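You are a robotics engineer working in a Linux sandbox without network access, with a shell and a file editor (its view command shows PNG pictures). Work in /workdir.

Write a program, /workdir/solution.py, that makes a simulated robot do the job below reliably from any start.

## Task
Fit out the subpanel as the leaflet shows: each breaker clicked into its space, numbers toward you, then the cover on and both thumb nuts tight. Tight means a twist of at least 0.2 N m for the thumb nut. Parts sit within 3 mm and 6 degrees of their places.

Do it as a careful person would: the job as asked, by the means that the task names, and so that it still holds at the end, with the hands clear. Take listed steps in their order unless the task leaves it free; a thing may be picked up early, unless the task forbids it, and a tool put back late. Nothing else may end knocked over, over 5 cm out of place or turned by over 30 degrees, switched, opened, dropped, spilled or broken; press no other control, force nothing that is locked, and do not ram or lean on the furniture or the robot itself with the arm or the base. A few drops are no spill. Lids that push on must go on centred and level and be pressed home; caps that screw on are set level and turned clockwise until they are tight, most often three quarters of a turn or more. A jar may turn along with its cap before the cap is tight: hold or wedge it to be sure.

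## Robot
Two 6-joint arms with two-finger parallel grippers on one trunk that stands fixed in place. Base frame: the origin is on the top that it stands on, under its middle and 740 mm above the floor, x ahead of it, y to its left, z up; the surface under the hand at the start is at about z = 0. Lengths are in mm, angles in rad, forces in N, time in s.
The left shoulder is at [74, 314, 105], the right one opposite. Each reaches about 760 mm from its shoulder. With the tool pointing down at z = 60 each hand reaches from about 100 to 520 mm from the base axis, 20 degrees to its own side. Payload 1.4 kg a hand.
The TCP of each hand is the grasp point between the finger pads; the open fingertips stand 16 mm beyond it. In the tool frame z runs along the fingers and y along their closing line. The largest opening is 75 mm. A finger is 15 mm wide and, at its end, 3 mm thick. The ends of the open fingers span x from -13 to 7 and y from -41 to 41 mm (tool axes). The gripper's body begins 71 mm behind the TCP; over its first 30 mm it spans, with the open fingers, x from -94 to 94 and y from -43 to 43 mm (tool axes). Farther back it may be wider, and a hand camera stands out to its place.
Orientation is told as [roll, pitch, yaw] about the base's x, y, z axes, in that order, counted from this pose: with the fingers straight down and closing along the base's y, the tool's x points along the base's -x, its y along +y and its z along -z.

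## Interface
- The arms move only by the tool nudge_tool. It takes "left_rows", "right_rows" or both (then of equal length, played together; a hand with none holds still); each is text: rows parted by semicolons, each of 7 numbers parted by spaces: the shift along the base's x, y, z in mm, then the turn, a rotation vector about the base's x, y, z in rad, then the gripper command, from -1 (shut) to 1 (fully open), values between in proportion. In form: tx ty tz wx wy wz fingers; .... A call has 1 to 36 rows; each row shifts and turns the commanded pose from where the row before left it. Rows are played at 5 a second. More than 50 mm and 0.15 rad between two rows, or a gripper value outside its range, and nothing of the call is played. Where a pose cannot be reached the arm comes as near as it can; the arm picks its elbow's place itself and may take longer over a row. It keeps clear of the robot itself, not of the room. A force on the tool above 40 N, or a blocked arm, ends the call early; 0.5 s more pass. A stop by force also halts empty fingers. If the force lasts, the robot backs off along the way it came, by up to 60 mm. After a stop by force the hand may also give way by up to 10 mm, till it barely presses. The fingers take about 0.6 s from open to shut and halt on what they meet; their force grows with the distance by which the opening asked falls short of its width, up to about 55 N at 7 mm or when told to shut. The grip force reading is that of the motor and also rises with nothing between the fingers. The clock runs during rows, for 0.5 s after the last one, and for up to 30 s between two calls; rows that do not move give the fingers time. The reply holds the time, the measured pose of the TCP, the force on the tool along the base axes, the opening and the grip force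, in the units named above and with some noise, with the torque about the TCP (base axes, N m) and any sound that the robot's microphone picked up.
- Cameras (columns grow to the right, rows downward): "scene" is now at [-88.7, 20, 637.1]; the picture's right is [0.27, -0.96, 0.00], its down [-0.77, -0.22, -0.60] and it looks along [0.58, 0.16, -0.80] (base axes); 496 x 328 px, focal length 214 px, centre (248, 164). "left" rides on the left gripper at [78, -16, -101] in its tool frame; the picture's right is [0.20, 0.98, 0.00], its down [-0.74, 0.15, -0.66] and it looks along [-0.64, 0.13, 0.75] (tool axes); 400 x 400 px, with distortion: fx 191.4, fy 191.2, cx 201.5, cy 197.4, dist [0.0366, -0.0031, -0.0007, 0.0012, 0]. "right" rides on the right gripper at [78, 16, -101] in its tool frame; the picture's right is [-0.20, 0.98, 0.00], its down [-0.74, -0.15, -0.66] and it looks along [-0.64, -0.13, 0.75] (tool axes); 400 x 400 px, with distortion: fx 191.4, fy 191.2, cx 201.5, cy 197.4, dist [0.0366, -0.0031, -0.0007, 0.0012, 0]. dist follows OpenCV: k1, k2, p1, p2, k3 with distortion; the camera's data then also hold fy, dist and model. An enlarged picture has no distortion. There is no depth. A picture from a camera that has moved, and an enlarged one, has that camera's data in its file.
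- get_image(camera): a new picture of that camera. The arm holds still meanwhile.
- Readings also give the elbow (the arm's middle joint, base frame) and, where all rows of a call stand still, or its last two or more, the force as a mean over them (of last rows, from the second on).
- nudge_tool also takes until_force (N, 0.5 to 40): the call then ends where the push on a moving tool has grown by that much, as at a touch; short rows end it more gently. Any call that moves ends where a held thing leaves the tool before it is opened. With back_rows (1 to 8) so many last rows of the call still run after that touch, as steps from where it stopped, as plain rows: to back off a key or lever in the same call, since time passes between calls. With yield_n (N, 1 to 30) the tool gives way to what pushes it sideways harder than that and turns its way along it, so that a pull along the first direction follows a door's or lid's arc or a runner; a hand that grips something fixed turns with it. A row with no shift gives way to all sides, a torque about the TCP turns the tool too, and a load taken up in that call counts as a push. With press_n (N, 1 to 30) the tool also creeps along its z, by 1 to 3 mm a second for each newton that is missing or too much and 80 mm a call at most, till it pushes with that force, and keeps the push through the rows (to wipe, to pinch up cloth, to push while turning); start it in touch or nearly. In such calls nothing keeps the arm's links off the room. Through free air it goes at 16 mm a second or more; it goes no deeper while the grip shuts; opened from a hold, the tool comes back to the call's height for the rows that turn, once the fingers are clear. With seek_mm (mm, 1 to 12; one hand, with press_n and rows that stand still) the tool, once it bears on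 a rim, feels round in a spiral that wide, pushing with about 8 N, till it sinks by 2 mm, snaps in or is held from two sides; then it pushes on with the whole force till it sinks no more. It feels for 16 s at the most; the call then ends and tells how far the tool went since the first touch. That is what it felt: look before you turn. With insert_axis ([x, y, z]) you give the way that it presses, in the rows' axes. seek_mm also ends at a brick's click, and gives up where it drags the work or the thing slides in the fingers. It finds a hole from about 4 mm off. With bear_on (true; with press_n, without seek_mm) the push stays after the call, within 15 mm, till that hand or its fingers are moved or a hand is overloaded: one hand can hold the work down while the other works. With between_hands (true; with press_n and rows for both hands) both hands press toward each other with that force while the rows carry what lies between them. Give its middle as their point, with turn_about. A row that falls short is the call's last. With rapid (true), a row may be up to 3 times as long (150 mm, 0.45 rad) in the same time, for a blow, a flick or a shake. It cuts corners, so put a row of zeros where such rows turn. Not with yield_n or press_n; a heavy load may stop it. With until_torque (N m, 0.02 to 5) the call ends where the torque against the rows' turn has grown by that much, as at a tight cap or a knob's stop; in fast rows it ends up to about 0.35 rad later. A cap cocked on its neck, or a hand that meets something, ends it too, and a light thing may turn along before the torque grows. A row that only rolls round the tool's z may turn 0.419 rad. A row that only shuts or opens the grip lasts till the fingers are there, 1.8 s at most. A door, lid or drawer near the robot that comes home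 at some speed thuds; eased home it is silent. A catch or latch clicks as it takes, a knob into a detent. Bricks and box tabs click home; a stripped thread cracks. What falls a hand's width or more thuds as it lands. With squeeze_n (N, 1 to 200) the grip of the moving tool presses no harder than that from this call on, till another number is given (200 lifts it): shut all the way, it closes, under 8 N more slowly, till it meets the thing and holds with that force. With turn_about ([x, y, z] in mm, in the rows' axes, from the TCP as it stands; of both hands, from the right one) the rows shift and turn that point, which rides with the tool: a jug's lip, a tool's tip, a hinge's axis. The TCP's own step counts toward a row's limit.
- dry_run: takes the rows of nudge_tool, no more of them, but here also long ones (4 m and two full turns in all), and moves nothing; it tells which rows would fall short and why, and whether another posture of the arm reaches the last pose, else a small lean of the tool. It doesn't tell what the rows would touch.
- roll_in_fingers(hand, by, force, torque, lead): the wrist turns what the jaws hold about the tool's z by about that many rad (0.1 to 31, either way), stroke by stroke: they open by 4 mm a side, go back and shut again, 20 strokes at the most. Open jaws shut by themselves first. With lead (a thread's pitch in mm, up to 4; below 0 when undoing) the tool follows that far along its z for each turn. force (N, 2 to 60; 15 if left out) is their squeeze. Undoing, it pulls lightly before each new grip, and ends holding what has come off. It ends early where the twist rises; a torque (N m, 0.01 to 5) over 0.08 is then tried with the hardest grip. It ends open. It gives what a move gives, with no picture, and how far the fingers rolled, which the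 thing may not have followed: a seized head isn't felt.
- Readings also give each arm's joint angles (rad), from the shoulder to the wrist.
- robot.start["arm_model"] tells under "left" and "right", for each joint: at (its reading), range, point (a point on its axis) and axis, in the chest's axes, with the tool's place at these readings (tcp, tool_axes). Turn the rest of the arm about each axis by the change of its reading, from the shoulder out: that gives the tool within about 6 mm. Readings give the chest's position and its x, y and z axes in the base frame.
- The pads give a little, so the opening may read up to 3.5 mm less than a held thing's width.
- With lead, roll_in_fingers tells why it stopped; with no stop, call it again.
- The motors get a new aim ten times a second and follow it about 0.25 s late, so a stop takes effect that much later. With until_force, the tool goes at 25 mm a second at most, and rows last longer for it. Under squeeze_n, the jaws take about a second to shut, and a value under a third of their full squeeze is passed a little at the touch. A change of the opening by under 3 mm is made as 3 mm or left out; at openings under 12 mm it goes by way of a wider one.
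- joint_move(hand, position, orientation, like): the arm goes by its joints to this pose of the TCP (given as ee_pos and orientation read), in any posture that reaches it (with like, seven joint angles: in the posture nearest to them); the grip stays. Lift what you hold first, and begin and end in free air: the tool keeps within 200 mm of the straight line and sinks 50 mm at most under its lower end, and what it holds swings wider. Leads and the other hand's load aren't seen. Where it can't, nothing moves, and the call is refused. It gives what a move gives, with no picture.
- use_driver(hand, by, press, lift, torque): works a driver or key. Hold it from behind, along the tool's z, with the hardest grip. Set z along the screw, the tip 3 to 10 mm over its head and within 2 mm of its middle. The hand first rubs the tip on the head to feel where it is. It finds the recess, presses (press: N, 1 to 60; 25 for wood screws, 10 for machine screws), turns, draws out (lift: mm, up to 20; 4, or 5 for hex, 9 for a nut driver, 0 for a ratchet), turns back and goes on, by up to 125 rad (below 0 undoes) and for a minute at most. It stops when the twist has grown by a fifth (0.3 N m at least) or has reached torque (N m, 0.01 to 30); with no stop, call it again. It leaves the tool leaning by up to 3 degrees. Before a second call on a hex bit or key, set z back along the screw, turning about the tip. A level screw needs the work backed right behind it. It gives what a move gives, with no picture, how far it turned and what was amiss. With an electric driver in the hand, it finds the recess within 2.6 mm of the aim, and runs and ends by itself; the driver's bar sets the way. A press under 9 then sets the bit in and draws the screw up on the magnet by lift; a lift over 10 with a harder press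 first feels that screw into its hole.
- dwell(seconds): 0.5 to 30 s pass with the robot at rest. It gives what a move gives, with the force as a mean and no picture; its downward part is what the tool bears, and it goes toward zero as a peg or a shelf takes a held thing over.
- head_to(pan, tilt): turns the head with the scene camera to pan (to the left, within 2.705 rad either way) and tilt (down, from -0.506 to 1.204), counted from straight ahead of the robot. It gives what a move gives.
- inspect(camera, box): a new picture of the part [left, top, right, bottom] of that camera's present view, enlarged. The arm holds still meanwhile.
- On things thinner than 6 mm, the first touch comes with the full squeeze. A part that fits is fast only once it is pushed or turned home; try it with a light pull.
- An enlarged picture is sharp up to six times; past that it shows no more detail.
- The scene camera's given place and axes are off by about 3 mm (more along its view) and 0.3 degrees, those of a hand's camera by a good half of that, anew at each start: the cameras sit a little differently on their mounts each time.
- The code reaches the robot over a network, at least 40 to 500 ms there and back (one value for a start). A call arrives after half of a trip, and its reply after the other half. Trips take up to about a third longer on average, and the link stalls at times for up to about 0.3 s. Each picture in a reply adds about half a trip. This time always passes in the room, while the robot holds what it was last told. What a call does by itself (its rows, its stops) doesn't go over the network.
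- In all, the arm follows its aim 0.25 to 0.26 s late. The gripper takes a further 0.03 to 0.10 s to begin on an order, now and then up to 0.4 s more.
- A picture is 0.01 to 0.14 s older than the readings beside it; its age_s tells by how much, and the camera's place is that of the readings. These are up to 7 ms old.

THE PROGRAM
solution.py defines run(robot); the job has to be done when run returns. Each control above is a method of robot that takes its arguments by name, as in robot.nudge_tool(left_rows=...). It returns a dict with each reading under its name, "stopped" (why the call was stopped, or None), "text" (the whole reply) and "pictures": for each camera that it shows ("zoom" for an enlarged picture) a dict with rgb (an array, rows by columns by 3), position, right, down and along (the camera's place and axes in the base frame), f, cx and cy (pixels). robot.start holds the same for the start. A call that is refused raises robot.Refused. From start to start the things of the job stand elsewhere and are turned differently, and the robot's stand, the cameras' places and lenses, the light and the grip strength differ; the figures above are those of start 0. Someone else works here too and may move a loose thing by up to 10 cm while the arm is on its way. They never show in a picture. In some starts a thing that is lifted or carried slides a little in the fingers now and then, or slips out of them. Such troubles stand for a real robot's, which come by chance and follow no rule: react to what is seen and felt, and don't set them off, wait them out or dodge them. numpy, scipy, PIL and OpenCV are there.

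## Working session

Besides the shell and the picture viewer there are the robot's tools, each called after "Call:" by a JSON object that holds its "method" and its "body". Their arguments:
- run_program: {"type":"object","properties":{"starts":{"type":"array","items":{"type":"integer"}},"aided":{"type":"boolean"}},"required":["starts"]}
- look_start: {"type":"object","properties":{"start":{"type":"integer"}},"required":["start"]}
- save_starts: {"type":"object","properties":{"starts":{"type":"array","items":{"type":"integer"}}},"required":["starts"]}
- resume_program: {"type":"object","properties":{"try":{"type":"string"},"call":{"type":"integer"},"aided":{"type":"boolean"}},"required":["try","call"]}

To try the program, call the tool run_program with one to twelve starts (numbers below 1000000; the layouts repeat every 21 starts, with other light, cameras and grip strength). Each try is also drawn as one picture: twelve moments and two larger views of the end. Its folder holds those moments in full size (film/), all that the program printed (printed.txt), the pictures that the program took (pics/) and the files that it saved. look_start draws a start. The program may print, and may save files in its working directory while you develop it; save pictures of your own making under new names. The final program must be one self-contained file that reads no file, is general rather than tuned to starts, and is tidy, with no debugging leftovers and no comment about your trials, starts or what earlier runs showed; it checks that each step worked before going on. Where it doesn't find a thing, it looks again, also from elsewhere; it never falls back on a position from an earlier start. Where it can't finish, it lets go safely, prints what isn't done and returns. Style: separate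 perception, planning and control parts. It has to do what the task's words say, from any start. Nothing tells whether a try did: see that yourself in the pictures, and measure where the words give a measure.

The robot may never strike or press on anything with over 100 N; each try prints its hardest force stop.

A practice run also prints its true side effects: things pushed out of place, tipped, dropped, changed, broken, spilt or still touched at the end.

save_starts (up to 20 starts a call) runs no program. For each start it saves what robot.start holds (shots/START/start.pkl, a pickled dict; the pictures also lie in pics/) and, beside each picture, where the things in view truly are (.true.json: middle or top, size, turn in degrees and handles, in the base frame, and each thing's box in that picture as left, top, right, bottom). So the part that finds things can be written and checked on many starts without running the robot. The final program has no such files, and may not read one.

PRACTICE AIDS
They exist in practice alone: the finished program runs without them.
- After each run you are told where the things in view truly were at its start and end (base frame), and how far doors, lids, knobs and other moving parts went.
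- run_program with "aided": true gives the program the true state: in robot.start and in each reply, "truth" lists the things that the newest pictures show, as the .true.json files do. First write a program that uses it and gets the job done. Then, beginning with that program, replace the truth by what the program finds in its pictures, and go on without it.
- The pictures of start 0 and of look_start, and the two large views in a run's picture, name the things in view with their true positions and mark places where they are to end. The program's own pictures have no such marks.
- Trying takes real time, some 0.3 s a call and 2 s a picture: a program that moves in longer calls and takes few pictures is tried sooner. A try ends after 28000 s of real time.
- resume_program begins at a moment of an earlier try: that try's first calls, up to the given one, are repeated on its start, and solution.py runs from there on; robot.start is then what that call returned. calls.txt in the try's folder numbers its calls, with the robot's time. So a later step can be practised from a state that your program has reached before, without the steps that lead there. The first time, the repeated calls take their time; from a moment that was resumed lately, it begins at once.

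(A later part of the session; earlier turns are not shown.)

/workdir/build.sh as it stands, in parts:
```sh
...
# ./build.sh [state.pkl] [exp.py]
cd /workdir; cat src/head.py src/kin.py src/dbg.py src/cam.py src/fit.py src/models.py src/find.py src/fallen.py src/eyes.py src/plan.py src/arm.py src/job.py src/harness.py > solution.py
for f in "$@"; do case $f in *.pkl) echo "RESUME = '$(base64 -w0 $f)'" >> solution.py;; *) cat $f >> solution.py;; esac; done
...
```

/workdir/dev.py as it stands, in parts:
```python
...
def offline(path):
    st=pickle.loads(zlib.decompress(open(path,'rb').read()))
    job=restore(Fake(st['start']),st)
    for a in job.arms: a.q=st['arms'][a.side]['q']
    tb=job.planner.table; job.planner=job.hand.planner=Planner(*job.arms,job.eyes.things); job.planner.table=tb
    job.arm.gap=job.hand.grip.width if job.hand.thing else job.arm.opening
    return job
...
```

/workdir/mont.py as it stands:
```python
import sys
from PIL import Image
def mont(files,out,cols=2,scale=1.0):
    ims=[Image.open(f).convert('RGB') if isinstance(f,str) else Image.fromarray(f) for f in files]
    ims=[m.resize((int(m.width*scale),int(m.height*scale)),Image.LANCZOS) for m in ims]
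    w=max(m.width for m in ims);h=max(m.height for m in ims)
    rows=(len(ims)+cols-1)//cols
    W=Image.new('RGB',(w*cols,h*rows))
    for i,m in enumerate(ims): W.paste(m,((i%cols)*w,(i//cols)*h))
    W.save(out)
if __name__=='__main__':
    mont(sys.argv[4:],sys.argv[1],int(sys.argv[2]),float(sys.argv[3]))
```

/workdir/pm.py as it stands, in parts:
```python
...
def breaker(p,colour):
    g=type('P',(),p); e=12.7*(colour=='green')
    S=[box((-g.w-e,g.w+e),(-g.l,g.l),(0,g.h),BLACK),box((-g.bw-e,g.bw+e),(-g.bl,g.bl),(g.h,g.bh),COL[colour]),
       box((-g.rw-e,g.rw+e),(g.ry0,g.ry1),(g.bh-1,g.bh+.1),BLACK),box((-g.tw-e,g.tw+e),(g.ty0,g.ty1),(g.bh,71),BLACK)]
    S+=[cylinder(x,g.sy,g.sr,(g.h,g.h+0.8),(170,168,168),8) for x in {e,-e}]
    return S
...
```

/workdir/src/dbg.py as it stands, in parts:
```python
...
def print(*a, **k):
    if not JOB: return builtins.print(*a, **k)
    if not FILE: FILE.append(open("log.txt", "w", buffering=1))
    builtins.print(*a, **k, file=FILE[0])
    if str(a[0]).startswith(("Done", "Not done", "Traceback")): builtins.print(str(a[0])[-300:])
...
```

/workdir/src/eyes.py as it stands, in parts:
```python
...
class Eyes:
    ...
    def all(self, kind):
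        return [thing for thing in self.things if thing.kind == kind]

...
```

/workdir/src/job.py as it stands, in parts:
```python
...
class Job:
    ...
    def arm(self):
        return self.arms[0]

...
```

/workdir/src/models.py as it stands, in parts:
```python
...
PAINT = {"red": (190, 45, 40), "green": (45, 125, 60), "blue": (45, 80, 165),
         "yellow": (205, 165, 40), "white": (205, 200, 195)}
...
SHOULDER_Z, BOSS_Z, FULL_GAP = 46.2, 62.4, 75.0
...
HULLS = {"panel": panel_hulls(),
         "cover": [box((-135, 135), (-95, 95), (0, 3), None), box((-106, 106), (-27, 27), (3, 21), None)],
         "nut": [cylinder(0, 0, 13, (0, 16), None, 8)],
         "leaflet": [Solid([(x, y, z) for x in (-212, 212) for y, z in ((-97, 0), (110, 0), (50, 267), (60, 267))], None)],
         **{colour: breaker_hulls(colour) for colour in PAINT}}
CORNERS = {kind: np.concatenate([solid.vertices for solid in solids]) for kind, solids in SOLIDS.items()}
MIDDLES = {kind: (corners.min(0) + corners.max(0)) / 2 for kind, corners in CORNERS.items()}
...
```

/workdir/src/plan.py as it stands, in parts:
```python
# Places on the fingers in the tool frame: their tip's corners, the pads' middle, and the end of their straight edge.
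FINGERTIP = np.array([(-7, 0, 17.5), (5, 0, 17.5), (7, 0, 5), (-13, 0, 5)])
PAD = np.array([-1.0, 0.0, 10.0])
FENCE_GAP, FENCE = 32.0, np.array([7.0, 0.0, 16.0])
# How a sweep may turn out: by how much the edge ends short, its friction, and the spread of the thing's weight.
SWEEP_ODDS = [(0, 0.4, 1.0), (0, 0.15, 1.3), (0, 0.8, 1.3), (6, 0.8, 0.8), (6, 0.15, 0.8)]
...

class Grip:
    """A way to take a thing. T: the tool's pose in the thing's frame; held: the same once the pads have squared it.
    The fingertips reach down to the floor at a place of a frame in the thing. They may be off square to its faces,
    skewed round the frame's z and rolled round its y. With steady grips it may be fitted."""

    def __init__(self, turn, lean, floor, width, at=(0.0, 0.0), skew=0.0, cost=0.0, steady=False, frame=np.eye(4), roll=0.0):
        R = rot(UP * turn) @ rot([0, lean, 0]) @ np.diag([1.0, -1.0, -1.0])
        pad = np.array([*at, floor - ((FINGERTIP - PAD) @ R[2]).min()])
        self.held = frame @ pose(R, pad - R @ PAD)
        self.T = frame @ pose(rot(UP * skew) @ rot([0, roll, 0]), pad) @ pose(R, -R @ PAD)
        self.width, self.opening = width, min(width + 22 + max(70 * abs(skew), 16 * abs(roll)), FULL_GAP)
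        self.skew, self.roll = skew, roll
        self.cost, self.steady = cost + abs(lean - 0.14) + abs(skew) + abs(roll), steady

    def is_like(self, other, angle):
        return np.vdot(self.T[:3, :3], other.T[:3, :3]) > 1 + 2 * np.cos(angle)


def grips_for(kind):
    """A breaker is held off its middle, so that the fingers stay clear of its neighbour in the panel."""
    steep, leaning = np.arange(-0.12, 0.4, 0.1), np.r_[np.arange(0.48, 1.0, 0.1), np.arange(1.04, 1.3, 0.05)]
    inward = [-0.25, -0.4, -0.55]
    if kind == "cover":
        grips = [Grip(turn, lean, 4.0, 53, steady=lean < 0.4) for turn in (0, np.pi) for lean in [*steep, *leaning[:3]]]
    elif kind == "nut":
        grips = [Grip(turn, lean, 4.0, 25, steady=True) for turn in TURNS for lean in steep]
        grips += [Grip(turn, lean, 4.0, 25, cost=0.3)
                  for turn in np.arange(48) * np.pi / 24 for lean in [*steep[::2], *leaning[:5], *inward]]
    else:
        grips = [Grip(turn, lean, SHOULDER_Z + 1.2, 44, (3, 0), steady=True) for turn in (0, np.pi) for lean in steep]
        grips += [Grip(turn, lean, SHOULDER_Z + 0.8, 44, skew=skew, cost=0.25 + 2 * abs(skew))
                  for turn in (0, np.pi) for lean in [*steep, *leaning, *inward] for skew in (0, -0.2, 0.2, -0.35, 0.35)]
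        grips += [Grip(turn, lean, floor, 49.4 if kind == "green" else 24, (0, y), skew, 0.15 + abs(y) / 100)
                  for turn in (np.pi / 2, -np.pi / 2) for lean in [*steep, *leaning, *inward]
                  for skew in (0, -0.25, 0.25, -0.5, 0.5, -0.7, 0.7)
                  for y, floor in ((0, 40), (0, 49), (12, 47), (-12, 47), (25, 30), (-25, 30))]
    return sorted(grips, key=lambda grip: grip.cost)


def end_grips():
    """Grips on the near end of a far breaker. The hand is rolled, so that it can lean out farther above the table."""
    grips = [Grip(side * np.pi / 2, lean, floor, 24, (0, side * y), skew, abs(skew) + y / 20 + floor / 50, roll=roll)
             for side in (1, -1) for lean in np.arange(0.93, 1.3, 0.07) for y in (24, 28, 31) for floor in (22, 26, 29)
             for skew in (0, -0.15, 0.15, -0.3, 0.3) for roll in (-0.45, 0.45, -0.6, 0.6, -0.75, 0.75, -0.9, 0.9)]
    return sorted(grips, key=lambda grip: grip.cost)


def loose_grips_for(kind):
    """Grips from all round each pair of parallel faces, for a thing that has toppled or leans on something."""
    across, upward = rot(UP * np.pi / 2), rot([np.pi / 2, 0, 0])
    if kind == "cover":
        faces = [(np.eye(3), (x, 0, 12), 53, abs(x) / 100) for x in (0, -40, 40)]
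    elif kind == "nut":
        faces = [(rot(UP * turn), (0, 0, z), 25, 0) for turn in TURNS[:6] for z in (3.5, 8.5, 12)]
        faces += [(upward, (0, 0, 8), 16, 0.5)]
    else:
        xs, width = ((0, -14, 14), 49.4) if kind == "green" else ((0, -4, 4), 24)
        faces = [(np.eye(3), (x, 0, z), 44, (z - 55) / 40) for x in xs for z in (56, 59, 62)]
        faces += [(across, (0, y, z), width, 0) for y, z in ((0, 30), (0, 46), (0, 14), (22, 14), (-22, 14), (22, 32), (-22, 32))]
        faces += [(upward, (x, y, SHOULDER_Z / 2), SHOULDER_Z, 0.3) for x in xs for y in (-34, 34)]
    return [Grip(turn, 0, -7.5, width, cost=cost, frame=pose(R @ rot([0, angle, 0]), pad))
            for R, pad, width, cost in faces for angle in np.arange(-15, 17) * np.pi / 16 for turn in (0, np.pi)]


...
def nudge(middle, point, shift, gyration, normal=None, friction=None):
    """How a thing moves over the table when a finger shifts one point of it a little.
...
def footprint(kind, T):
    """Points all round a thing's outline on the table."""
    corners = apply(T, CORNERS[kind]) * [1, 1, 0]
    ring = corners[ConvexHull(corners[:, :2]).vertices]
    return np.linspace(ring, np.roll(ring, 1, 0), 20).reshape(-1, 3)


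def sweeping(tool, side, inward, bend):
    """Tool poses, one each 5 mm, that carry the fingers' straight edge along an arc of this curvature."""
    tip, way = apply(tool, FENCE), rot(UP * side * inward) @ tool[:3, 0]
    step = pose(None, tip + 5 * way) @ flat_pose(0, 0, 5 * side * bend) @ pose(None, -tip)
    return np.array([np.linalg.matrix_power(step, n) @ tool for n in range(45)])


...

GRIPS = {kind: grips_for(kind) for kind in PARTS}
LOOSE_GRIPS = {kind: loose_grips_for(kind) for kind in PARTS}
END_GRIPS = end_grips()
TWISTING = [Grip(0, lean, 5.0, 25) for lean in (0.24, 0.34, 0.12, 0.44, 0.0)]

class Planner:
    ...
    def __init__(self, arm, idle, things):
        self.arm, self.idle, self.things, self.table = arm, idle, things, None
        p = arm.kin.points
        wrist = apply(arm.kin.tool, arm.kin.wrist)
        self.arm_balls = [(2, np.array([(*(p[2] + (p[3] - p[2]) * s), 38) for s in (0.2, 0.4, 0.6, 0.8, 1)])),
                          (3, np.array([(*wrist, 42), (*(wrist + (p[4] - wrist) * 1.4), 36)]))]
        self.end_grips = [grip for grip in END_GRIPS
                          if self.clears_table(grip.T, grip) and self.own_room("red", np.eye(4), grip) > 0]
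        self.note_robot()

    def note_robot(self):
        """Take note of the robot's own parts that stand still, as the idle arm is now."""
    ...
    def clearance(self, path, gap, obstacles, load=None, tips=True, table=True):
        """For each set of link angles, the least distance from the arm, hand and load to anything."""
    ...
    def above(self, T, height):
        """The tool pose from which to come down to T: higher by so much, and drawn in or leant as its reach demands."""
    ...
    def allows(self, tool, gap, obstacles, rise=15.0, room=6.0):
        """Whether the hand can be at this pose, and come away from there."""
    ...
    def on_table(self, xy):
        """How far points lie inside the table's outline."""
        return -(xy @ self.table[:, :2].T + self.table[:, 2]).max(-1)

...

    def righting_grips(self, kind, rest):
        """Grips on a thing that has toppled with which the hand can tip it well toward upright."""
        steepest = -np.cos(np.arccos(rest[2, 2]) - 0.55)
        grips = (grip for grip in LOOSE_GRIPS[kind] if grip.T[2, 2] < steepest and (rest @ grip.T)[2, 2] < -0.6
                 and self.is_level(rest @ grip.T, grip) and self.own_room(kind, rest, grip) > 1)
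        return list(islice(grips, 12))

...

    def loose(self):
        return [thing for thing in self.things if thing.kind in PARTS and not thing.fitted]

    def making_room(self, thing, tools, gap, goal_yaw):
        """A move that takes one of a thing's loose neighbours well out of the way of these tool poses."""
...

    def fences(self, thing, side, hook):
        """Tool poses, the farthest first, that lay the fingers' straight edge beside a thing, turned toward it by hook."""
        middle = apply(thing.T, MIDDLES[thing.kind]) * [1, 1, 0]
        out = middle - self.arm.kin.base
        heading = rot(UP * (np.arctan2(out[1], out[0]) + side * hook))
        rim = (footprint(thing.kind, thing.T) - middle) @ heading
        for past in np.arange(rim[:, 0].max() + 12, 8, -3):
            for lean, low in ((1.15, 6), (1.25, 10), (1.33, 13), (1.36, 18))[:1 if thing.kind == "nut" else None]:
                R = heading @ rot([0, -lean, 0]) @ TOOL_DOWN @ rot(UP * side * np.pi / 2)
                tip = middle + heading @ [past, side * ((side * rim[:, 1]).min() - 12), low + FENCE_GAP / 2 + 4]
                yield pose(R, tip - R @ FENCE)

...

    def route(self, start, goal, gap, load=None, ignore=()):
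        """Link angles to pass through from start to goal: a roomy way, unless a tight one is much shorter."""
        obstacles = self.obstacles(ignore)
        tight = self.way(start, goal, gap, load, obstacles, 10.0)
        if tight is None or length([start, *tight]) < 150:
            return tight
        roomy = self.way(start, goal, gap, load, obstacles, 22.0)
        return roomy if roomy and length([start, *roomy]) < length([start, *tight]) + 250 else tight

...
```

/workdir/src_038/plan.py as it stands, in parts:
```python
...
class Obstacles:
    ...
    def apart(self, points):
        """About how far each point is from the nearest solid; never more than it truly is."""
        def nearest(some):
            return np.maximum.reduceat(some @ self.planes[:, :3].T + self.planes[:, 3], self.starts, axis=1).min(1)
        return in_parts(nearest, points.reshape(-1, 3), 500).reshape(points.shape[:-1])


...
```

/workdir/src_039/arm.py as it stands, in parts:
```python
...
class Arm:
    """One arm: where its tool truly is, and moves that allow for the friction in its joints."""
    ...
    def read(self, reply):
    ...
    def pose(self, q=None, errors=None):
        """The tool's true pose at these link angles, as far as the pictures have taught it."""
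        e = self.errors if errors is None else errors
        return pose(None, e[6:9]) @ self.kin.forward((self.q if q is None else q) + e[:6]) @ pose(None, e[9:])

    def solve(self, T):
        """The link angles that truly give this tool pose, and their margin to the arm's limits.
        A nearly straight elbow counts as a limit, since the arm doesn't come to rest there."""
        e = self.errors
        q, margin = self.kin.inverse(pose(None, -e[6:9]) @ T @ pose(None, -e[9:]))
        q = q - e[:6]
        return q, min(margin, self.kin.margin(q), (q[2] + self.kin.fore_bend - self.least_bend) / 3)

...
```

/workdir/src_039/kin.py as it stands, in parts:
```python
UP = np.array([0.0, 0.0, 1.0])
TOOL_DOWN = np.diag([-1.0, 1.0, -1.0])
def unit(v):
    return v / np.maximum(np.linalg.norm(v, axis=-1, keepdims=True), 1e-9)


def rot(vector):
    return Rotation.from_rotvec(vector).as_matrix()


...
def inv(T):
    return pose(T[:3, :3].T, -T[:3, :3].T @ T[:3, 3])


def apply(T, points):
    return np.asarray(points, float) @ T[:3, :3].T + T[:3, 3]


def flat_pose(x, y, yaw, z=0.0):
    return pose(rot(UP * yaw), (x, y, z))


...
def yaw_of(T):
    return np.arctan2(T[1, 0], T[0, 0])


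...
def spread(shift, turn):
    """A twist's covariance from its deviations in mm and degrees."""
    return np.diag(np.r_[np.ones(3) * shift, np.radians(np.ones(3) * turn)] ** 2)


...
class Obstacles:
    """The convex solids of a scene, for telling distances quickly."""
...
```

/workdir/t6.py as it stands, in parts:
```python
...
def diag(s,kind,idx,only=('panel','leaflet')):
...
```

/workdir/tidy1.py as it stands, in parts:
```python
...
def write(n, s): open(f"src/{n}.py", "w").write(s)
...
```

```bash
cd /workdir; cat src/arm.py; diff src_039/plan.py src/plan.py
```

```text
class Trouble(Exception):
    """A step went wrong in a way that a fresh look and another attempt may mend."""


class Arm:
    """One arm: where its tool truly is, and moves that allow for the friction in its joints."""

    # For each joint: how far friction holds it behind its command, its play, and its stiffness in N mm / rad.
    DRAG = np.array([5, 18, 14, 11, 9, 9]) * 1e-3
    PLAY = np.array([2.7, 0, 0, 0, 1.7, 0]) * 1e-3
    STIFFNESS = np.array([80, 80, 80, 10, 10, 10]) * 1e3
    EASY_BEND, STRETCHED = 0.3, 0.03

    def __init__(self, robot, side):
        self.robot, self.side = robot, side
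        self.kin = Kinematics(robot.start["arm_model"][side], np.array(robot.start["chest position"], float))
        self.errors = np.zeros(12)  # offsets of the six joints, of the base and of the tool
        self.errors_cov = np.diag([0.008, 0.012, 0.012, 0.045, 0.03, 0.045, 8, 8, 5, 3, 3, 2]) ** 2
        self.q, self.load, self.least_gap, self.least_bend = None, None, -1.0, self.EASY_BEND
        self.snaps, self.pops = 0, 0
        self.read(robot.start)
        self.command, self.opening, self.halt = self.motor.copy(), self.gap, ""
        self.drag = np.array([self.DRAG, self.DRAG])
        self.lens = View(robot.start["pictures"][side])
        self.camera = inv(self.reading) @ self.lens.T
        joints = [*self.kin.points[1:4], apply(self.kin.tool, self.kin.wrist)]
        self.limbs = [[capsule(a, b, 46)] for a, b in zip(joints, joints[1:])]
        self.wrist = [capsule(self.kin.wrist + [0, 0, 45], self.kin.wrist, 40)]

    def read(self, reply):
        self.reply, side = reply, self.side
        turn = Rotation.from_euler("xyz", reply[side + "_orientation"]).as_matrix()
        self.reading = pose(turn @ TOOL_DOWN, reply[side + "_ee_pos"])
        angles = np.array(reply[side + "_joint angles"])[Kinematics.JOINTS]
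        self.motor = np.clip(self.kin.inverse(self.reading)[0], angles - 0.001, angles + 0.001)
        self.q = self.motor if self.q is None else np.clip(self.q, self.motor - self.PLAY, self.motor + self.PLAY)
        self.gap, self.force = reply[side + "_finger_gap"], np.array(reply[side + "_contact_force"])
        self.listen(reply)

    def listen(self, reply):
        """Count the sounds of catches taking hold and letting go."""
        self.snaps += str(reply.get("heard")).count("snap")
        self.pops += str(reply.get("heard")).count("pop")
        if odd(reply) and 'torque grew' not in str(reply.get('stopped')): print("   REPLY", str(odd(reply)).replace('; the commanded pose is now the measured one',''))  #D

    def pose(self, q=None, errors=None):
        """The tool's true pose at these link angles, as far as the pictures have taught it."""
        e = self.errors if errors is None else errors
        return pose(None, e[6:9]) @ self.kin.forward((self.q if q is None else q) + e[:6]) @ pose(None, e[9:])

    def solve(self, T):
        """The link angles that truly give this tool pose, and their margin to the arm's limits.
        A nearly straight elbow counts as a limit, since the arm doesn't come to rest there."""
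        e = self.errors
        q, margin = self.kin.inverse(pose(None, -e[6:9]) @ T @ pose(None, -e[9:]))
        q = q - e[:6]
        return q, min(margin, self.kin.margin(q), (q[2] + self.kin.fore_bend - self.least_bend) / 3)

    def roll(self, q=None):
        """How far the wrist is turned clockwise round the tool's axis; the two arms mirror each other."""
        return self.kin.signs[1] * (self.q if q is None else q)[5]

    def sensitivity(self):
        """The twist of the tool for a unit of each of the arm's errors."""
        here, steps = self.pose(), np.diag([1e-4] * 6 + [0.1] * 6)
        return np.stack([twist_between(here, self.pose(errors=self.errors + d)) / d.sum() for d in steps], 1)

    def learn(self, tool, cov):
        """Take in that the tool is truly at this pose, known with this covariance."""
        H = self.sensitivity()
        S = H @ self.errors_cov @ H.T + cov + spread(0.8, 0.25)
        gain = self.errors_cov @ H.T @ np.linalg.inv(S)
        self.errors = self.errors + gain @ twist_between(self.pose(), tool)
        self.errors_cov = self.errors_cov - gain @ S @ gain.T

    def doubt(self):
        """The covariance of the tool's pose."""
        H = self.sensitivity()
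        return H @ self.errors_cov @ H.T + spread(1.5, 0.4)

    def solids(self):
        """The arm's parts as a scene."""
        links = pose(None, self.errors[6:9]) @ self.kin.links(self.q + self.errors[:6])
        return list(zip(self.limbs, links[1:4])) + [(FOOT, pose(None, self.kin.base)),
                                                    (gripper_solids(self.gap) + self.wrist, self.pose())]

    def send(self, commands, **options):
        """Play commanded joint angles, one set a row. Gives whether all were played; if not, halt tells why."""
        grip, self.halt = np.clip(2 * self.opening / FULL_GAP - 1, -1, 1), ""
        for first in range(0, len(commands), 36):
            rows, last = [], self.kin.forward(self.command)
            for q in commands[first:first + 36]:
                T = self.kin.forward(q)
                step = np.r_[T[:3, 3] - last[:3, 3], rotvec(T[:3, :3] @ last[:3, :3].T), grip]
                rows.append(" ".join("%.5f" % value for value in step))
                last, self.command = T, q
            self.read(self.robot.nudge_tool(**{self.side + "_rows": ";".join(rows)}, **options))
            if self.reply["stopped"] or any("out of reach" in key for key in self.reply):
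                self.halt = self.reply["stopped"] or "out of reach"
                self.come_to_rest()
            if self.gap < self.least_gap:
                raise Trouble("it slipped out of the fingers")
            if self.halt:
                return False
        return True

    def come_to_rest(self):
        """After a move that was cut short, make the command agree with where the arm is."""
        where = {name: self.reply[f"{self.side}_{key}"]
                 for name, key in (("position", "ee_pos"), ("orientation", "orientation"), ("like", "joint angles"))}
        self.command = self.motor.copy()
        with suppress(self.robot.Refused):
            self.read(self.robot.joint_move(hand=self.side, **where))

    def bend(self, q, force, point):
        """How far the command has to lie beyond these angles for a point of the tool (tool frame) to exert a force."""
        at = apply(self.kin.forward(q + self.errors[:6]), point)
        return self.kin.jacobian(q + self.errors[:6], at)[:3].T @ force / self.STIFFNESS

    def sag(self, q):
        """The bend that bears the load (its weight and its middle in the tool frame)."""
        return np.zeros(6) if self.load is None else self.bend(q, UP * self.load[0], self.load[1])

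    def press(self, force, point, rows=4):
        """Push with a point of the tool from where the arm is."""
        self.send(list(np.linspace(self.command, self.motor + self.bend(self.q, force, point), rows + 1)[1:]))

    def lead(self, way):
        return (self.PLAY + np.where(way > 0, self.drag[0], self.drag[1])) * np.sign(way)

    def follow(self, path, speed=30.0, rest=1, push=None, **options):
        """Go through link angles at about so many mm a row, leading each joint by its friction."""
        commands, at = [], self.q
        lead = np.clip(self.command - self.q - self.sag(self.q), self.lead(-np.ones(6)), self.lead(np.ones(6)))
        for goal in path:
            lead = np.where(np.abs(goal - at) > 0.0015, self.lead(goal - at), lead)
            start = commands[-1] if commands else self.command
            bend = self.sag(goal) if push is None else self.bend(goal, *push)
            end = np.clip(goal + lead + bend, self.kin.limits[:, 0] + 0.004, self.kin.limits[:, 1] - 0.004)
            T = self.kin.forward(np.linspace(start, end, 9))
            shift = np.linalg.norm(np.diff(T[:, :3, 3], axis=0), axis=1).max() * 8
            turn = max(np.linalg.norm(rotvec(a[:3, :3] @ b[:3, :3].T)) for a, b in zip(T, T[1:])) * 8
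            count = int(max(shift / speed, turn / min(0.12, speed / 120), np.abs(end - start).max() / 0.15)) + 1
            commands += list(np.linspace(start, end, count + 1)[1:])
            at, self.q = goal, goal
        return self.send(commands + commands[-1:] * rest, **options)

    def settle(self, T, point=(0, 0, 0), tolerance=0.6, tries=6):
        """Bring a point of the tool (tool frame) to where the pose T has it. Gives what is left of the error."""
        scale = np.array([1, 1, 0.5, 60, 60, 60])
        for attempt in range(tries + 1):
            here = self.pose()
            error = np.r_[apply(T, point) - apply(here, point), rotvec(T[:3, :3] @ here[:3, :3].T)]
            if np.linalg.norm(error * scale) < tolerance or attempt == tries:
                return error
            J = self.kin.jacobian(self.q + self.errors[:6], apply(here, point) - self.errors[6:9]) * scale[:, None]
            step = self.best_step(J, error * scale)
            if not step.any():
                return error
            goal, before = self.q + step, self.q
            if not self.follow([goal], rest=2):
                return error
            for j in np.flatnonzero(step):
                way = int(step[j] < 0)
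                short = (goal[j] - self.q[j]) * np.sign(step[j])
                stuck = abs(self.q[j] - before[j]) < 0.001
                self.drag[way, j] = np.clip(self.drag[way, j] + (0.8 if stuck else 0.5) * short,
                                            0.2 * self.DRAG[j], 2.5 * self.DRAG[j])

    @staticmethod
    def best_step(J, error):
        """The joint step that mends an error with the fewest joints, since each one that moves adds its own jerk."""
        jerk = np.linalg.norm(J, axis=0) * 0.0015
        best, least = np.zeros(6), error @ error
        for mask in range(1, 64):
            used = [j for j in range(6) if mask >> j & 1]
            step = np.zeros(6)
            step[used] = np.linalg.lstsq(J[:, used], error, rcond=None)[0]
            cost = np.sum((J @ step - error) ** 2) + np.sum(jerk[used] ** 2)
            if cost < least and np.abs(step[used]).min() > 0.0016:
                best, least = step, cost
        return best

    def line(self, T, start=None, spacing=8.0):
        """Link angles along the straight way to a tool pose, or None where that leaves the arm's reach."""
        start = self.pose() if start is None else start
        shift, turn = T[:3, 3] - start[:3, 3], rotvec(T[:3, :3] @ start[:3, :3].T)
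        count = int(max(np.linalg.norm(shift) / spacing, np.linalg.norm(turn) / 0.08)) + 1
        solved = [self.solve(pose(rot(turn * s) @ start[:3, :3], start[:3, 3] + shift * s))
                  for s in np.arange(1, count + 1) / count]
        return [q for q, _ in solved] if min(margin for _, margin in solved) > 0 else None

    def park(self, outward=0.7):
        """Draw the hand up and back over the arm's own foot, and turn it outward by so much."""
        self.follow([np.array([turn, -1.0, 1.7, 1.3, np.pi / 2, 0.0]) for turn in (self.q[0], -outward)], speed=40)

    def open_to(self, gap, rows=3, **options):
        self.opening = gap
        self.send([self.command] * rows, **options)

    def view(self, box=None):
        """A picture from the hand's camera at rest, placed where the tool truly is."""
        for _ in range(4):
            if box is None:
                reply = self.robot.get_image(camera=self.side)
            else:
                reply = self.robot.inspect(camera=self.side, box=[int(v) for v in box])
            self.listen(reply)
            view = View(reply["pictures"][self.side if box is None else "zoom"])
            if np.linalg.norm(view.T[:3, 3] - apply(self.reading, self.camera[:3, 3])) < 3:
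                break
            print("   still moving", view.T[:3, 3] - apply(self.reading, self.camera[:3, 3]))  #D
            self.read(self.robot.dwell(seconds=1))
        view.T = self.pose() @ self.camera
        return view
36c36,37
<     The fingertips reach down to the floor at a place of a frame in the thing. With steady grips it may be fitted."""
---
>     The fingertips reach down to the floor at a place of a frame in the thing. They may be off square to its faces,
>     skewed round the frame's z and rolled round its y. With steady grips it may be fitted."""
38c39
<     def __init__(self, turn, lean, floor, width, at=(0.0, 0.0), skew=0.0, cost=0.0, steady=False, frame=np.eye(4)):
---
>     def __init__(self, turn, lean, floor, width, at=(0.0, 0.0), skew=0.0, cost=0.0, steady=False, frame=np.eye(4), roll=0.0):
42,44c43,46
<         self.T = frame @ pose(rot(UP * skew), pad) @ pose(R, -R @ PAD)
<         self.width, self.opening = width, min(width + 22 + 70 * abs(skew), FULL_GAP)
<         self.cost, self.steady = cost + abs(lean - 0.14) + abs(skew), steady
---
>         self.T = frame @ pose(rot(UP * skew) @ rot([0, roll, 0]), pad) @ pose(R, -R @ PAD)
>         self.width, self.opening = width, min(width + 22 + max(70 * abs(skew), 16 * abs(roll)), FULL_GAP)
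>         self.skew, self.roll = skew, roll
>         self.cost, self.steady = cost + abs(lean - 0.14) + abs(skew) + abs(roll), steady
70a73,80
> def end_grips():
>     """Grips on the near end of a far breaker. The hand is rolled, so that it can lean out farther above the table."""
>     grips = [Grip(side * np.pi / 2, lean, floor, 24, (0, side * y), skew, abs(skew) + y / 20 + floor / 50, roll=roll)
>              for side in (1, -1) for lean in np.arange(0.93, 1.3, 0.07) for y in (24, 28, 31) for floor in (22, 26, 29)
>              for skew in (0, -0.15, 0.15, -0.3, 0.3) for roll in (-0.45, 0.45, -0.6, 0.6, -0.75, 0.75, -0.9, 0.9)]
>     return sorted(grips, key=lambda grip: grip.cost)
> 
> 
168a179
> END_GRIPS = end_grips()
180a192,193
>         self.end_grips = [grip for grip in END_GRIPS
>                           if self.clears_table(grip.T, grip) and self.own_room("red", np.eye(4), grip) > 0]
312,313c325,326
<         for release in RELEASES[kind][:1] if upright(thing.T) else RELEASES[kind] + [lying(kind, thing.T[:3, :3])]:
<             rest = settled(kind, release, 0.45)
---
>         for release in filter(upright, RELEASES[kind]) if upright(thing.T) else RELEASES[kind] + [lying(kind, thing.T[:3, :3])]:
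>             rest = released(kind, release)
318c331
<                 if grip and suits(T) and next(self.takes(kind, settled(kind, T, 0.45), following, obstacles, 14), None):
---
>                 if grip and suits(T) and next(self.takes(kind, released(kind, T), following, obstacles, 14), None):
322,325c335
<     def is_level(self, tool, grip):
<         """Whether the fingers open about level in this pose, and the hand stays above the table."""
<         if abs(tool[2, 1]) > 0.2 or tool[2, 2] > -0.25:
<             return False
---
>     def clears_table(self, tool, grip):
328a339,342
>     def is_level(self, tool, grip):
>         """Whether the fingers open about level in this pose, and the hand stays above the table."""
>         return abs(tool[2, 1]) <= 0.2 and tool[2, 2] <= -0.25 and self.clears_table(tool, grip)
> 
354c368
<     def staging(self, thing, goal_grips, goal_yaw, suits=lambda T: True):
---
>     def staging(self, thing, goal_grips, goal_yaw, suits=lambda T: True, among=None):
356c370
<         grips = list(islice(self.picks(thing, self.obstacles([thing])), 6 if upright(thing.T) else None))
---
>         grips = list(islice(self.picks(thing, self.obstacles([thing]), among), 6 if upright(thing.T) else None))
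366,373c380,388
<         staged = self.staging(thing, grips, yaw_of(goal))
<         if staged:
<             return thing, *staged
<         for grip in islice(self.picks(thing, self.obstacles(self.loose())), 3):
<             tool = thing.T @ grip.T
<             move = self.making_room(thing, [tool, self.above(tool, 55)], grip.opening, yaw_of(goal))
<             if move:
<                 return move
---
>         for among in [None, self.end_grips] if self.offers_end(thing) else [None]:
>             staged = self.staging(thing, grips, yaw_of(goal), among=among)
>             if staged:
>                 return thing, *staged
>             for grip in islice(self.picks(thing, self.obstacles(self.loose()), among), 3):
>                 tool = thing.T @ grip.T
>                 move = self.making_room(thing, [tool, self.above(tool, 55)], grip.opening, yaw_of(goal))
>                 if move:
>                     return move
375a391,395
>     def offers_end(self, thing):
>         """Whether a thing is a single breaker that stands far out on the table."""
>         far = np.linalg.norm(thing.T[:3, 3] - self.arm.kin.base) > 660
>         return far and thing.kind in PAINT and thing.kind != "green" and upright(thing.T) and not thing.propped
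> 
451a472,480
>     def remoteness(self, thing, poses, points):
>         """How hard a thing is to reach in each of these poses, in which its outline has these points."""
>         if self.offers_end(thing):
>             wrists = np.array([apply(grip.T, self.arm.kin.wrist) for grip in self.end_grips[::7] if abs(grip.skew) < 0.2])
>             wrists = wrists @ poses[..., :3, :3].swapaxes(-1, -2) + poses[..., None, :3, 3]
>             return np.linalg.norm(wrists - self.arm.kin.base, axis=-1).min(-1)
>         radii = np.linalg.norm(points - self.arm.kin.base, axis=-1)
>         return (radii.mean(-1) + radii.min(-1)) / 2
> 
469,470c498
<                 radii = np.linalg.norm(points - base, axis=3)
<                 far = (radii.mean(2) + radii.min(2)).max(0) / 2
---
>                 far = self.remoteness(thing, paths, points).max(0)
```

```bash
cd /workdir; cat > t35.py <<'EOF'
exec(open('dev.py').read())
job=offline('runs/040_start88/state_step6_258.pkl'); h=job.hand; P=job.planner; a=job.arm
y=job.eyes.all('yellow')[0]; base=a.kin.base
print(base, a.kin.wrist, a.kin.upper, a.errors.round(3), y.T[:3,3], np.degrees(yaw_of(y.T)))
a.least_bend=Arm.STRETCHED
out=y.T[:3,3]-base; hd=np.arctan2(out[1],out[0]); print('r',np.hypot(*out[:2]),np.degrees(hd))
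none=Obstacles([(HULLS['leaflet'],pose(None,(3000,0,0)))])
for side in (1,-1):
 for hook in (0,0.2,0.4,0.6):
  row=[]
  for lean in (1.15,1.25,1.33,1.4,1.5,1.57):
    R=rot(UP*(hd+side*hook))@rot([0,-lean,0])@TOOL_DOWN@rot(UP*side*np.pi/2)
    best=None
    for r in np.arange(690,800,1.0):
        tip=base*[1,1,0]+r*unit(out*[1,1,0])+UP*53
        T=pose(R,tip-R@FENCE); q,m=a.solve(T)
        if m>0.05: best=(int(r),int(P.clearance(q,0,none,tips=False)[0]))
    row.append(best)
  print(side,hook,row)
for c in [(x,yy,50) for x in (-12,12) for yy in (-22,22)]:
    p=apply(y.T,c); print(c,p.round(),np.hypot(*(p-base)[:2]).round())
EOF
python3 t35.py
```

```text
[ 60.  300.1   0. ] [ -44.     0.1 -166.3] 264.0649241892929 [ 0.   0.  -0.  -0.   0.   0.  -2.1 -5.6  0.9  4.8  0.9 -5.6] [791.6 512.4   0. ] -131.08304793544292
r 761.7964068839912 16.182644700491828
1 0 [(755, 52), (765, 41), (772, 33), (775, 25), (777, 15), (776, 8)]
1 0.2 [(736, 52), (747, 41), (753, 33), (757, 25), (758, 15), (757, 8)]
1 0.4 [(709, 52), (720, 41), (727, 33), (730, 25), (732, 15), (731, 8)]
1 0.6 [None, None, (694, 33), (698, 25), (700, 15), (699, 8)]
-1 0 [(753, 52), (764, 41), (770, 33), (774, 25), (776, 15), (775, 7)]
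-1 0.2 [(734, 52), (745, 41), (751, 33), (755, 25), (757, 15), (756, 8)]
-1 0.4 [(707, 52), (718, 41), (724, 33), (728, 25), (730, 15), (729, 8)]
-1 0.6 [None, None, (691, 33), (695, 25), (698, 15), (697, 8)]
(-12, -22, 50) [783. 536.  50.] 760.0
(-12, 22, 50) [816. 507.  50.] 784.0
(12, -22, 50) [767. 518.  50.] 740.0
(12, 22, 50) [800. 489.  50.] 764.0
```

```bash
cd /workdir; cp -r src src_041; cat edit.py; cat > e.py <<'EOF'
from edit import *
P='src/plan.py'; J='src/job.py'
old=open('src_039/plan.py').read()
def old_part(a,b): i=old.index(a); return old[i:old.index(b,i)]
def put(f,a,b,new):
    s=open(f).read(); i=s.index(a); j=s.index(b,i); open(f,'w').write(s[:i]+new+s[j:])
put(P,'class Grip:','    def is_like',old_part('class Grip:','    def is_like'))
put(P,'def end_grips():','def loose_grips_for','')
put(P,'END_GRIPS = end_grips()','TWISTING','')
put(P,'        self.end_grips = [','        self.note_robot()','')
put(P,'    def clears_table','    def righting_grips',old_part('    def is_level','    def righting_grips'))
put(P,'    def staging','    def loose(self)',old_part('    def staging','    def loose(self)'))
put(P,'FENCE_GAP, FENCE = ','# How a sweep','')
put(P,"# Places on the fingers","FINGERTIP =","# Places on the fingers in the tool frame: their tip's corners and the pads' middle.\n")
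put(P,'def sweeping(','GRIPS = {kind','''def sweeping(blade, side, inward, bend):
    """Poses, one each 5 mm, that carry a blade on from its first pose along an arc of this curvature."""
    tip, way = blade[:3, 3], rot(UP * side * inward) @ blade[:3, 0]
    step = pose(None, tip + 5 * way) @ flat_pose(0, 0, 5 * side * bend) @ pose(None, -tip)
    return np.array([np.linalg.matrix_power(step, n) @ blade for n in range(45)])


def swept(kind, T, blades, short, friction, spread):
    """The poses that a thing passes when a blade sweeps it along through these poses, up to where the blade's tip
    would glance off. The blade ends so much short of its plan; the thing's weight lies so far spread."""
    rim = apply(inv(T), footprint(kind, T))
    gyration, poses = spread * np.linalg.norm(rim.std(0)), [T]
    for blade, way in zip(blades[1:], unit(np.diff(blades[:, :3, 3], axis=0))):
        points, front, ahead = apply(poses[-1], rim), blade[:3, 0], unit(blade[:3, 2] * [1, 1, 0])
        past, depth = (points - blade[:3, 3]) @ ahead + short, (blade[:3, 3] - points) @ front
        first = np.argmax(np.where(past < 0, depth, -99))
        if depth[first] > 0 and (depth - 0.5 * past.clip(0)).max() > depth[first] + 1:
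            break
        shift = np.clip(depth[first], 0, 8) * way / (way @ front)
        poses.append(nudge(apply(poses[-1], MIDDLES[kind]), points[first], shift, gyration, front, friction) @ poses[-1])
    return poses


''')
s=open(P).read()
s=s.replace('def grips_for(kind):','''class Blade:
    """What a far thing is swept with: the straight edge of the half open fingers, or the side of a breaker that they
    hold. T: the pose of its tip in the tool frame, with x the way it faces and z along it."""

    def __init__(self, breaker=None, held=None):
        self.breaker, self.load = breaker, None if breaker is None else (breaker.kind, held)
        if breaker is None:
            self.T, self.gap, self.height = pose(None, (7, 0, 16)), 32.0, 40.0
        else:
            side = np.sign(held[0, 0])
            self.T, self.gap, self.height = held @ pose(np.diag([side, -side, -1]), (12 * side, 0, 0)), 44.0, 80.0
        self.berth = 12 + 55 * max(self.T[0, 2], 0)


def grips_for(kind):''',1)
open(P,'w').write(s)
put(P,'    def fences(','    def route(','''    def placings(self, blade, thing, side, hook):
        """Poses, the farthest first, that lay a blade beside a thing, turned toward it by hook."""
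        middle = apply(thing.T, MIDDLES[thing.kind]) * [1, 1, 0]
        out = middle - self.arm.kin.base
        heading = rot(UP * (np.arctan2(out[1], out[0]) + side * hook))
        rim = (footprint(thing.kind, thing.T) - middle) @ heading
        for past in np.arange(rim[:, 0].max() + 12, 8, -3):
            for lean, low in ((1.15, 6), (1.25, 10), (1.33, 13), (1.36, 18))[:1 if thing.kind == "nut" else None]:
                R = heading @ rot([0, -lean, 0]) @ TOOL_DOWN @ rot(UP * side * np.pi / 2)
                yield pose(R, middle + heading @ [past, side * ((side * rim[:, 1]).min() - blade.berth), low + blade.height / 2])

    def sweep_for(self, thing, blade=Blade(), ignore=()):
        """The tool poses that best sweep a far thing nearer, and its pose after that. None: nothing is gained."""
        obstacles, kind, best = self.obstacles([thing, blade.breaker, *ignore]), thing.kind, (0.0, None)
        if apply(thing.T, CORNERS[kind])[:, 2].min() > 6 or self.distance(thing) < 480:
            return None
        rim, to_tool = apply(inv(thing.T), footprint(kind, thing.T)[::3] + 2 * UP), inv(blade.T)
        for side, hook in product((-1, 1), np.arange(-0.3, 0.7, 0.1)):
            starts = (T for T in self.placings(blade, thing, side, hook) if self.allows(T @ to_tool, blade.gap, obstacles))
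            start = next(starts, None)
            for inward, bend in product((-0.1, 0.05, 0.2, 0.35), (0.0015, 0.003, 0.005)) if start is not None else ():
                blades = sweeping(start, side, inward, bend)
                path, margins = zip(*(self.arm.solve(T) for T in blades @ to_tool))
                fine = (np.array(margins) > 0.03) & (self.clearance(path, blade.gap, obstacles, blade.load, tips=False) > 5)
                blades = blades[:np.argmin([*fine, False])]
                paths = [swept(kind, thing.T, blades, *odds) for odds in SWEEP_ODDS] if len(blades) else [[thing.T]]
                paths = np.array([path[:min(map(len, paths))] for path in paths])
                points = rim @ paths[..., :3, :3].swapaxes(-1, -2) + paths[..., None, :3, 3]
                room = np.minimum(obstacles.apart(points), self.on_table(points[..., :2]) - 10).min((0, 2))
                radii = np.linalg.norm(points - self.arm.kin.base, axis=3)
                far = (radii.mean(2) + radii.min(2)).max(0) / 2
                fine = (np.minimum.accumulate(room) > min(15, room[0] - 1)) & (far < far[0] - 5)
                worth = fine * (far[0] - far.clip(470)) * (1 + room.clip(0, 60) / 60)
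                if worth.max() > best[0]:
                    best = worth.max(), (blades[:worth.argmax() + 1] @ to_tool, paths[0, worth.argmax()])
        return best[1]

    def room_to_sweep(self, thing, goal):
        """A move that takes a loose neighbour out of the way, if the thing could then be swept nearer."""
        plan = self.sweep_for(thing, ignore=[other for other in self.loose() if other.kind != "cover"])
        return plan and self.making_room(thing, [self.above(plan[0][0], 55), *plan[0][::4]], Blade().gap, yaw_of(goal))

    def rake_for(self, thing):
        """The loose breaker with which to sweep a thing that is too far out for the bare fingers, or None."""
        rakes = [other for other in self.loose() if other.kind in PAINT and other.kind != "green" and self.distance(other) < 735]
        if thing.kind == "cover" or self.distance(thing) < 740:
            return None
        return min(rakes, key=lambda other: np.linalg.norm(other.T[:3, 3] - thing.T[:3, 3]), default=None)

''')
s=open(P).read()
s=s.replace('''    def loose(self):''','''    def distance(self, thing):
        return np.linalg.norm(thing.T[:3, 3] - self.arm.kin.base)

    def loose(self):''',1)
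open(P,'w').write(s)
EOF
python3 e.py; cat > t36.py <<'EOF'
import time
exec(open('dev.py').read())
job=offline('runs/040_start88/state_step6_258.pkl'); h=job.hand; P=job.planner; a=job.arm
y=job.eyes.all('yellow')[0]; base=a.kin.base; b=P.rake_for(y); print(b.kind,b.T[:3,3]); T0=y.T
for lean in (-0.02,0.08,0.18,0.28,0.38):
  for a.least_bend in (Arm.EASY_BEND,Arm.STRETCHED):
    y.T=T0; g=Grip(0,lean,SHOULDER_Z+1.2,44,(3,0)); bl=Blade(b,inv(g.held)); t=time.time()
    for k in range(2):
        r=P.sweep_for(y,bl)
        if r is None: print(lean,a.least_bend,None); break
        B=r[0]@bl.T
        y.T=r[1]; print(lean,a.least_bend,k,len(B),B[0,:3,3].round(),B[0,:3,2].round(2),B[-1,:3,3].round(),'->',y.T[:2,3].round(),round(np.degrees(yaw_of(y.T))),round(P.distance(y)),'%.1fs'%(time.time()-t))
print(bl.T.round(2))
EOF
python3 t36.py; cat src/dbg.py | head -30
```

```text
def sub(f,a,b,n=1):
    f='/workdir/src/'+f+'.py'; s=open(f).read(); assert s.count(a)>=1,(f,a); open(f,'w').write(s.replace(a,b) if n==0 else s.replace(a,b,n))
def between(f,a,b,new):
    f='/workdir/src/'+f+'.py'; s=open(f).read(); i=s.index(a); j=s.index(b,i) if b else len(s); open(f,'w').write(s[:i]+new+s[j:])
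blue [647.5 430.9   0. ]
-0.02 0.3 0 41 [831. 473.  53.] [ 0.9  0.4 -0.2] [748. 654.  53.] -> [700. 625.] -56 718 3.5s
-0.02 0.3 1 41 [740. 673.  53.] [ 0.9  0.3 -0.2] [669. 490.  53.] -> [635. 492.] -114 607 10.4s
-0.02 0.03 0 41 [837. 475.  53.] [ 0.9  0.4 -0.2] [754. 656.  53.] -> [700. 623.] -48 717 4.1s
-0.02 0.03 1 45 [739. 675.  50.] [ 0.9  0.2 -0.3] [684. 466.  50.] -> [647. 488.] -118 616 11.9s
0.08 0.3 0 43 [841. 472.  58.] [ 0.9  0.4 -0.2] [753. 662.  58.] -> [696. 625.] -47 715 4.6s
0.08 0.3 1 45 [735. 680.  58.] [ 1.   0.2 -0.2] [661. 477.  58.] -> [628. 496.] -115 601 13.0s
0.08 0.03 0 45 [847. 475.  53.] [ 0.9  0.4 -0.2] [699. 632.  53.] -> [657. 637.] -121 686 4.7s
0.08 0.03 1 45 [707. 684.  58.] [ 1.   0.  -0.2] [602. 495.  58.] -> [572. 510.] -126 553 14.3s
0.18 0.3 0 45 [849. 469.  53.] [ 0.9  0.4 -0.2] [701. 627.  53.] -> [660. 633.] -121 686 4.9s
0.18 0.3 1 45 [689. 680.  58.] [ 1.  -0.1 -0.2] [592. 487.  58.] -> [573. 488.] -135 546 14.4s
0.18 0.03 0 45 [845. 471.  53.] [ 0.9  0.5 -0.2] [705. 635.  53.] -> [664. 636.] -114 691 5.4s
0.18 0.03 1 45 [708. 678.  58.] [ 1.  -0.1 -0.2] [583. 501.  58.] -> [556. 517.] -128 541 15.2s
0.28 0.3 0 45 [847. 466.  58.] [ 0.9  0.5 -0.2] [707. 631.  58.] -> [666. 631.] -113 690 6.2s
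0.28 0.3 1 45 [711. 676.  58.] [ 1.  -0.1 -0.2] [585. 501.  58.] -> [556. 516.] -133 541 16.3s
0.28 0.03 0 45 [844. 467.  53.] [ 0.8  0.5 -0.2] [688. 616.  53.] -> [649. 619.] -108 670 6.2s
0.28 0.03 1 45 [688. 684.  46.] [ 0.9  0.2 -0.4] [580. 505.  46.] -> [553. 523.] -145 541 16.7s
0.38 0.3 0 45 [847. 462.  58.] [ 0.8  0.5 -0.2] [691. 612.  58.] -> [652. 614.] -108 670 6.5s
0.38 0.3 1 45 [709. 659.  46.] [ 0.9 -0.1 -0.4] [581. 486.  46.] -> [556. 512.] -134 540 17.1s
0.38 0.03 0 45 [852. 466.  53.] [ 0.8  0.5 -0.2] [696. 615.  53.] -> [655. 612.] -108 672 7.0s
0.38 0.03 1 45 [712. 657.  46.] [ 0.9 -0.1 -0.4] [583. 484.  46.] -> [559. 511.] -134 541 17.6s
[[ 0.9  0.   0.4 28.4]
 [ 0.   1.   0.   0. ]
 [-0.4  0.   0.9 59.2]
 [ 0.   0.   0.   1. ]]
np.set_printoptions(precision=1,suppress=True,linewidth=160)
def dg(t): return np.r_[t[:3],np.degrees(t[3:])]
def odd(reply):
    return {k:v for k,v in reply.items() if not k.startswith(('left_','right_','chest','head','left j','right j')) and k not in('text','pictures','truth','time_s','arm_model','age_s','camera','stops so far') and not k.startswith("stopped in") and v != "" and v is not None}
def desc(g):
    z=g.T[:3,2]; y=g.held[:3,1]; sk=np.linalg.norm(rotvec(g.T[:3,:3]@g.held[:3,:3].T))
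    return ('A' if abs(y[1])>.7 else 'C' if abs(y[2])>.7 else 'B')+f'{np.arccos(np.clip(-z[2],-1,1))*np.sign(-g.T[2,0]):.1f}'+(f's{g.skew:.2f}' if g.skew else '')+(f'r{g.roll:.2f} {apply(g.T,PAD)}' if g.roll else '')
LOG = []
import builtins, pickle, zlib
TRUTH, JOB, ZOOMS, FILE = [], [], [], []
def print(*a, **k):
    if not JOB: return builtins.print(*a, **k)
    if not FILE: FILE.append(open("log.txt", "w", buffering=1))
    builtins.print(*a, **k, file=FILE[0])
    if str(a[0]).startswith(("Done", "Not done", "Traceback")): builtins.print(str(a[0])[-300:])
def pack(v): return dict(rgb=v.rgb, T=v.T, f=v.f, centre=v.centre, dist=v.dist, robot=[([(s.vertices, s.colour) for s in ss], T) for ss, T in v.robot])
def keep_zoom(eyes, point):
    if TRUTH: ZOOMS.append(eyes.hand_view(point * [1, 1, 0] + np.array([[0, 0, 0], [0, 0, 90]]), 70))
def keep(eyes, views, kind, last):
    if not JOB: return
    n = eyes.robot.n
    true = {tuple(t["centre"]): t for m, t in TRUTH if m > n - 8 and kind in t["name"]}
    print("TRUE", n, kind, "last", last[:3, 3], [(t["centre"], t["yaw"], t["tilt"]) for t in true.values()])
    mark(JOB[0], "seek")
    open(f"seek_{n}_{kind}.pkl", "wb").write(zlib.compress(pickle.dumps(dict(views=[pack(v) for v in views], zooms=[pack(v) for v in ZOOMS], kind=kind, last=last, true=list(true.values()), things=[(t.kind, t.T) for t in eyes.things]))))
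    ZOOMS.clear()
```

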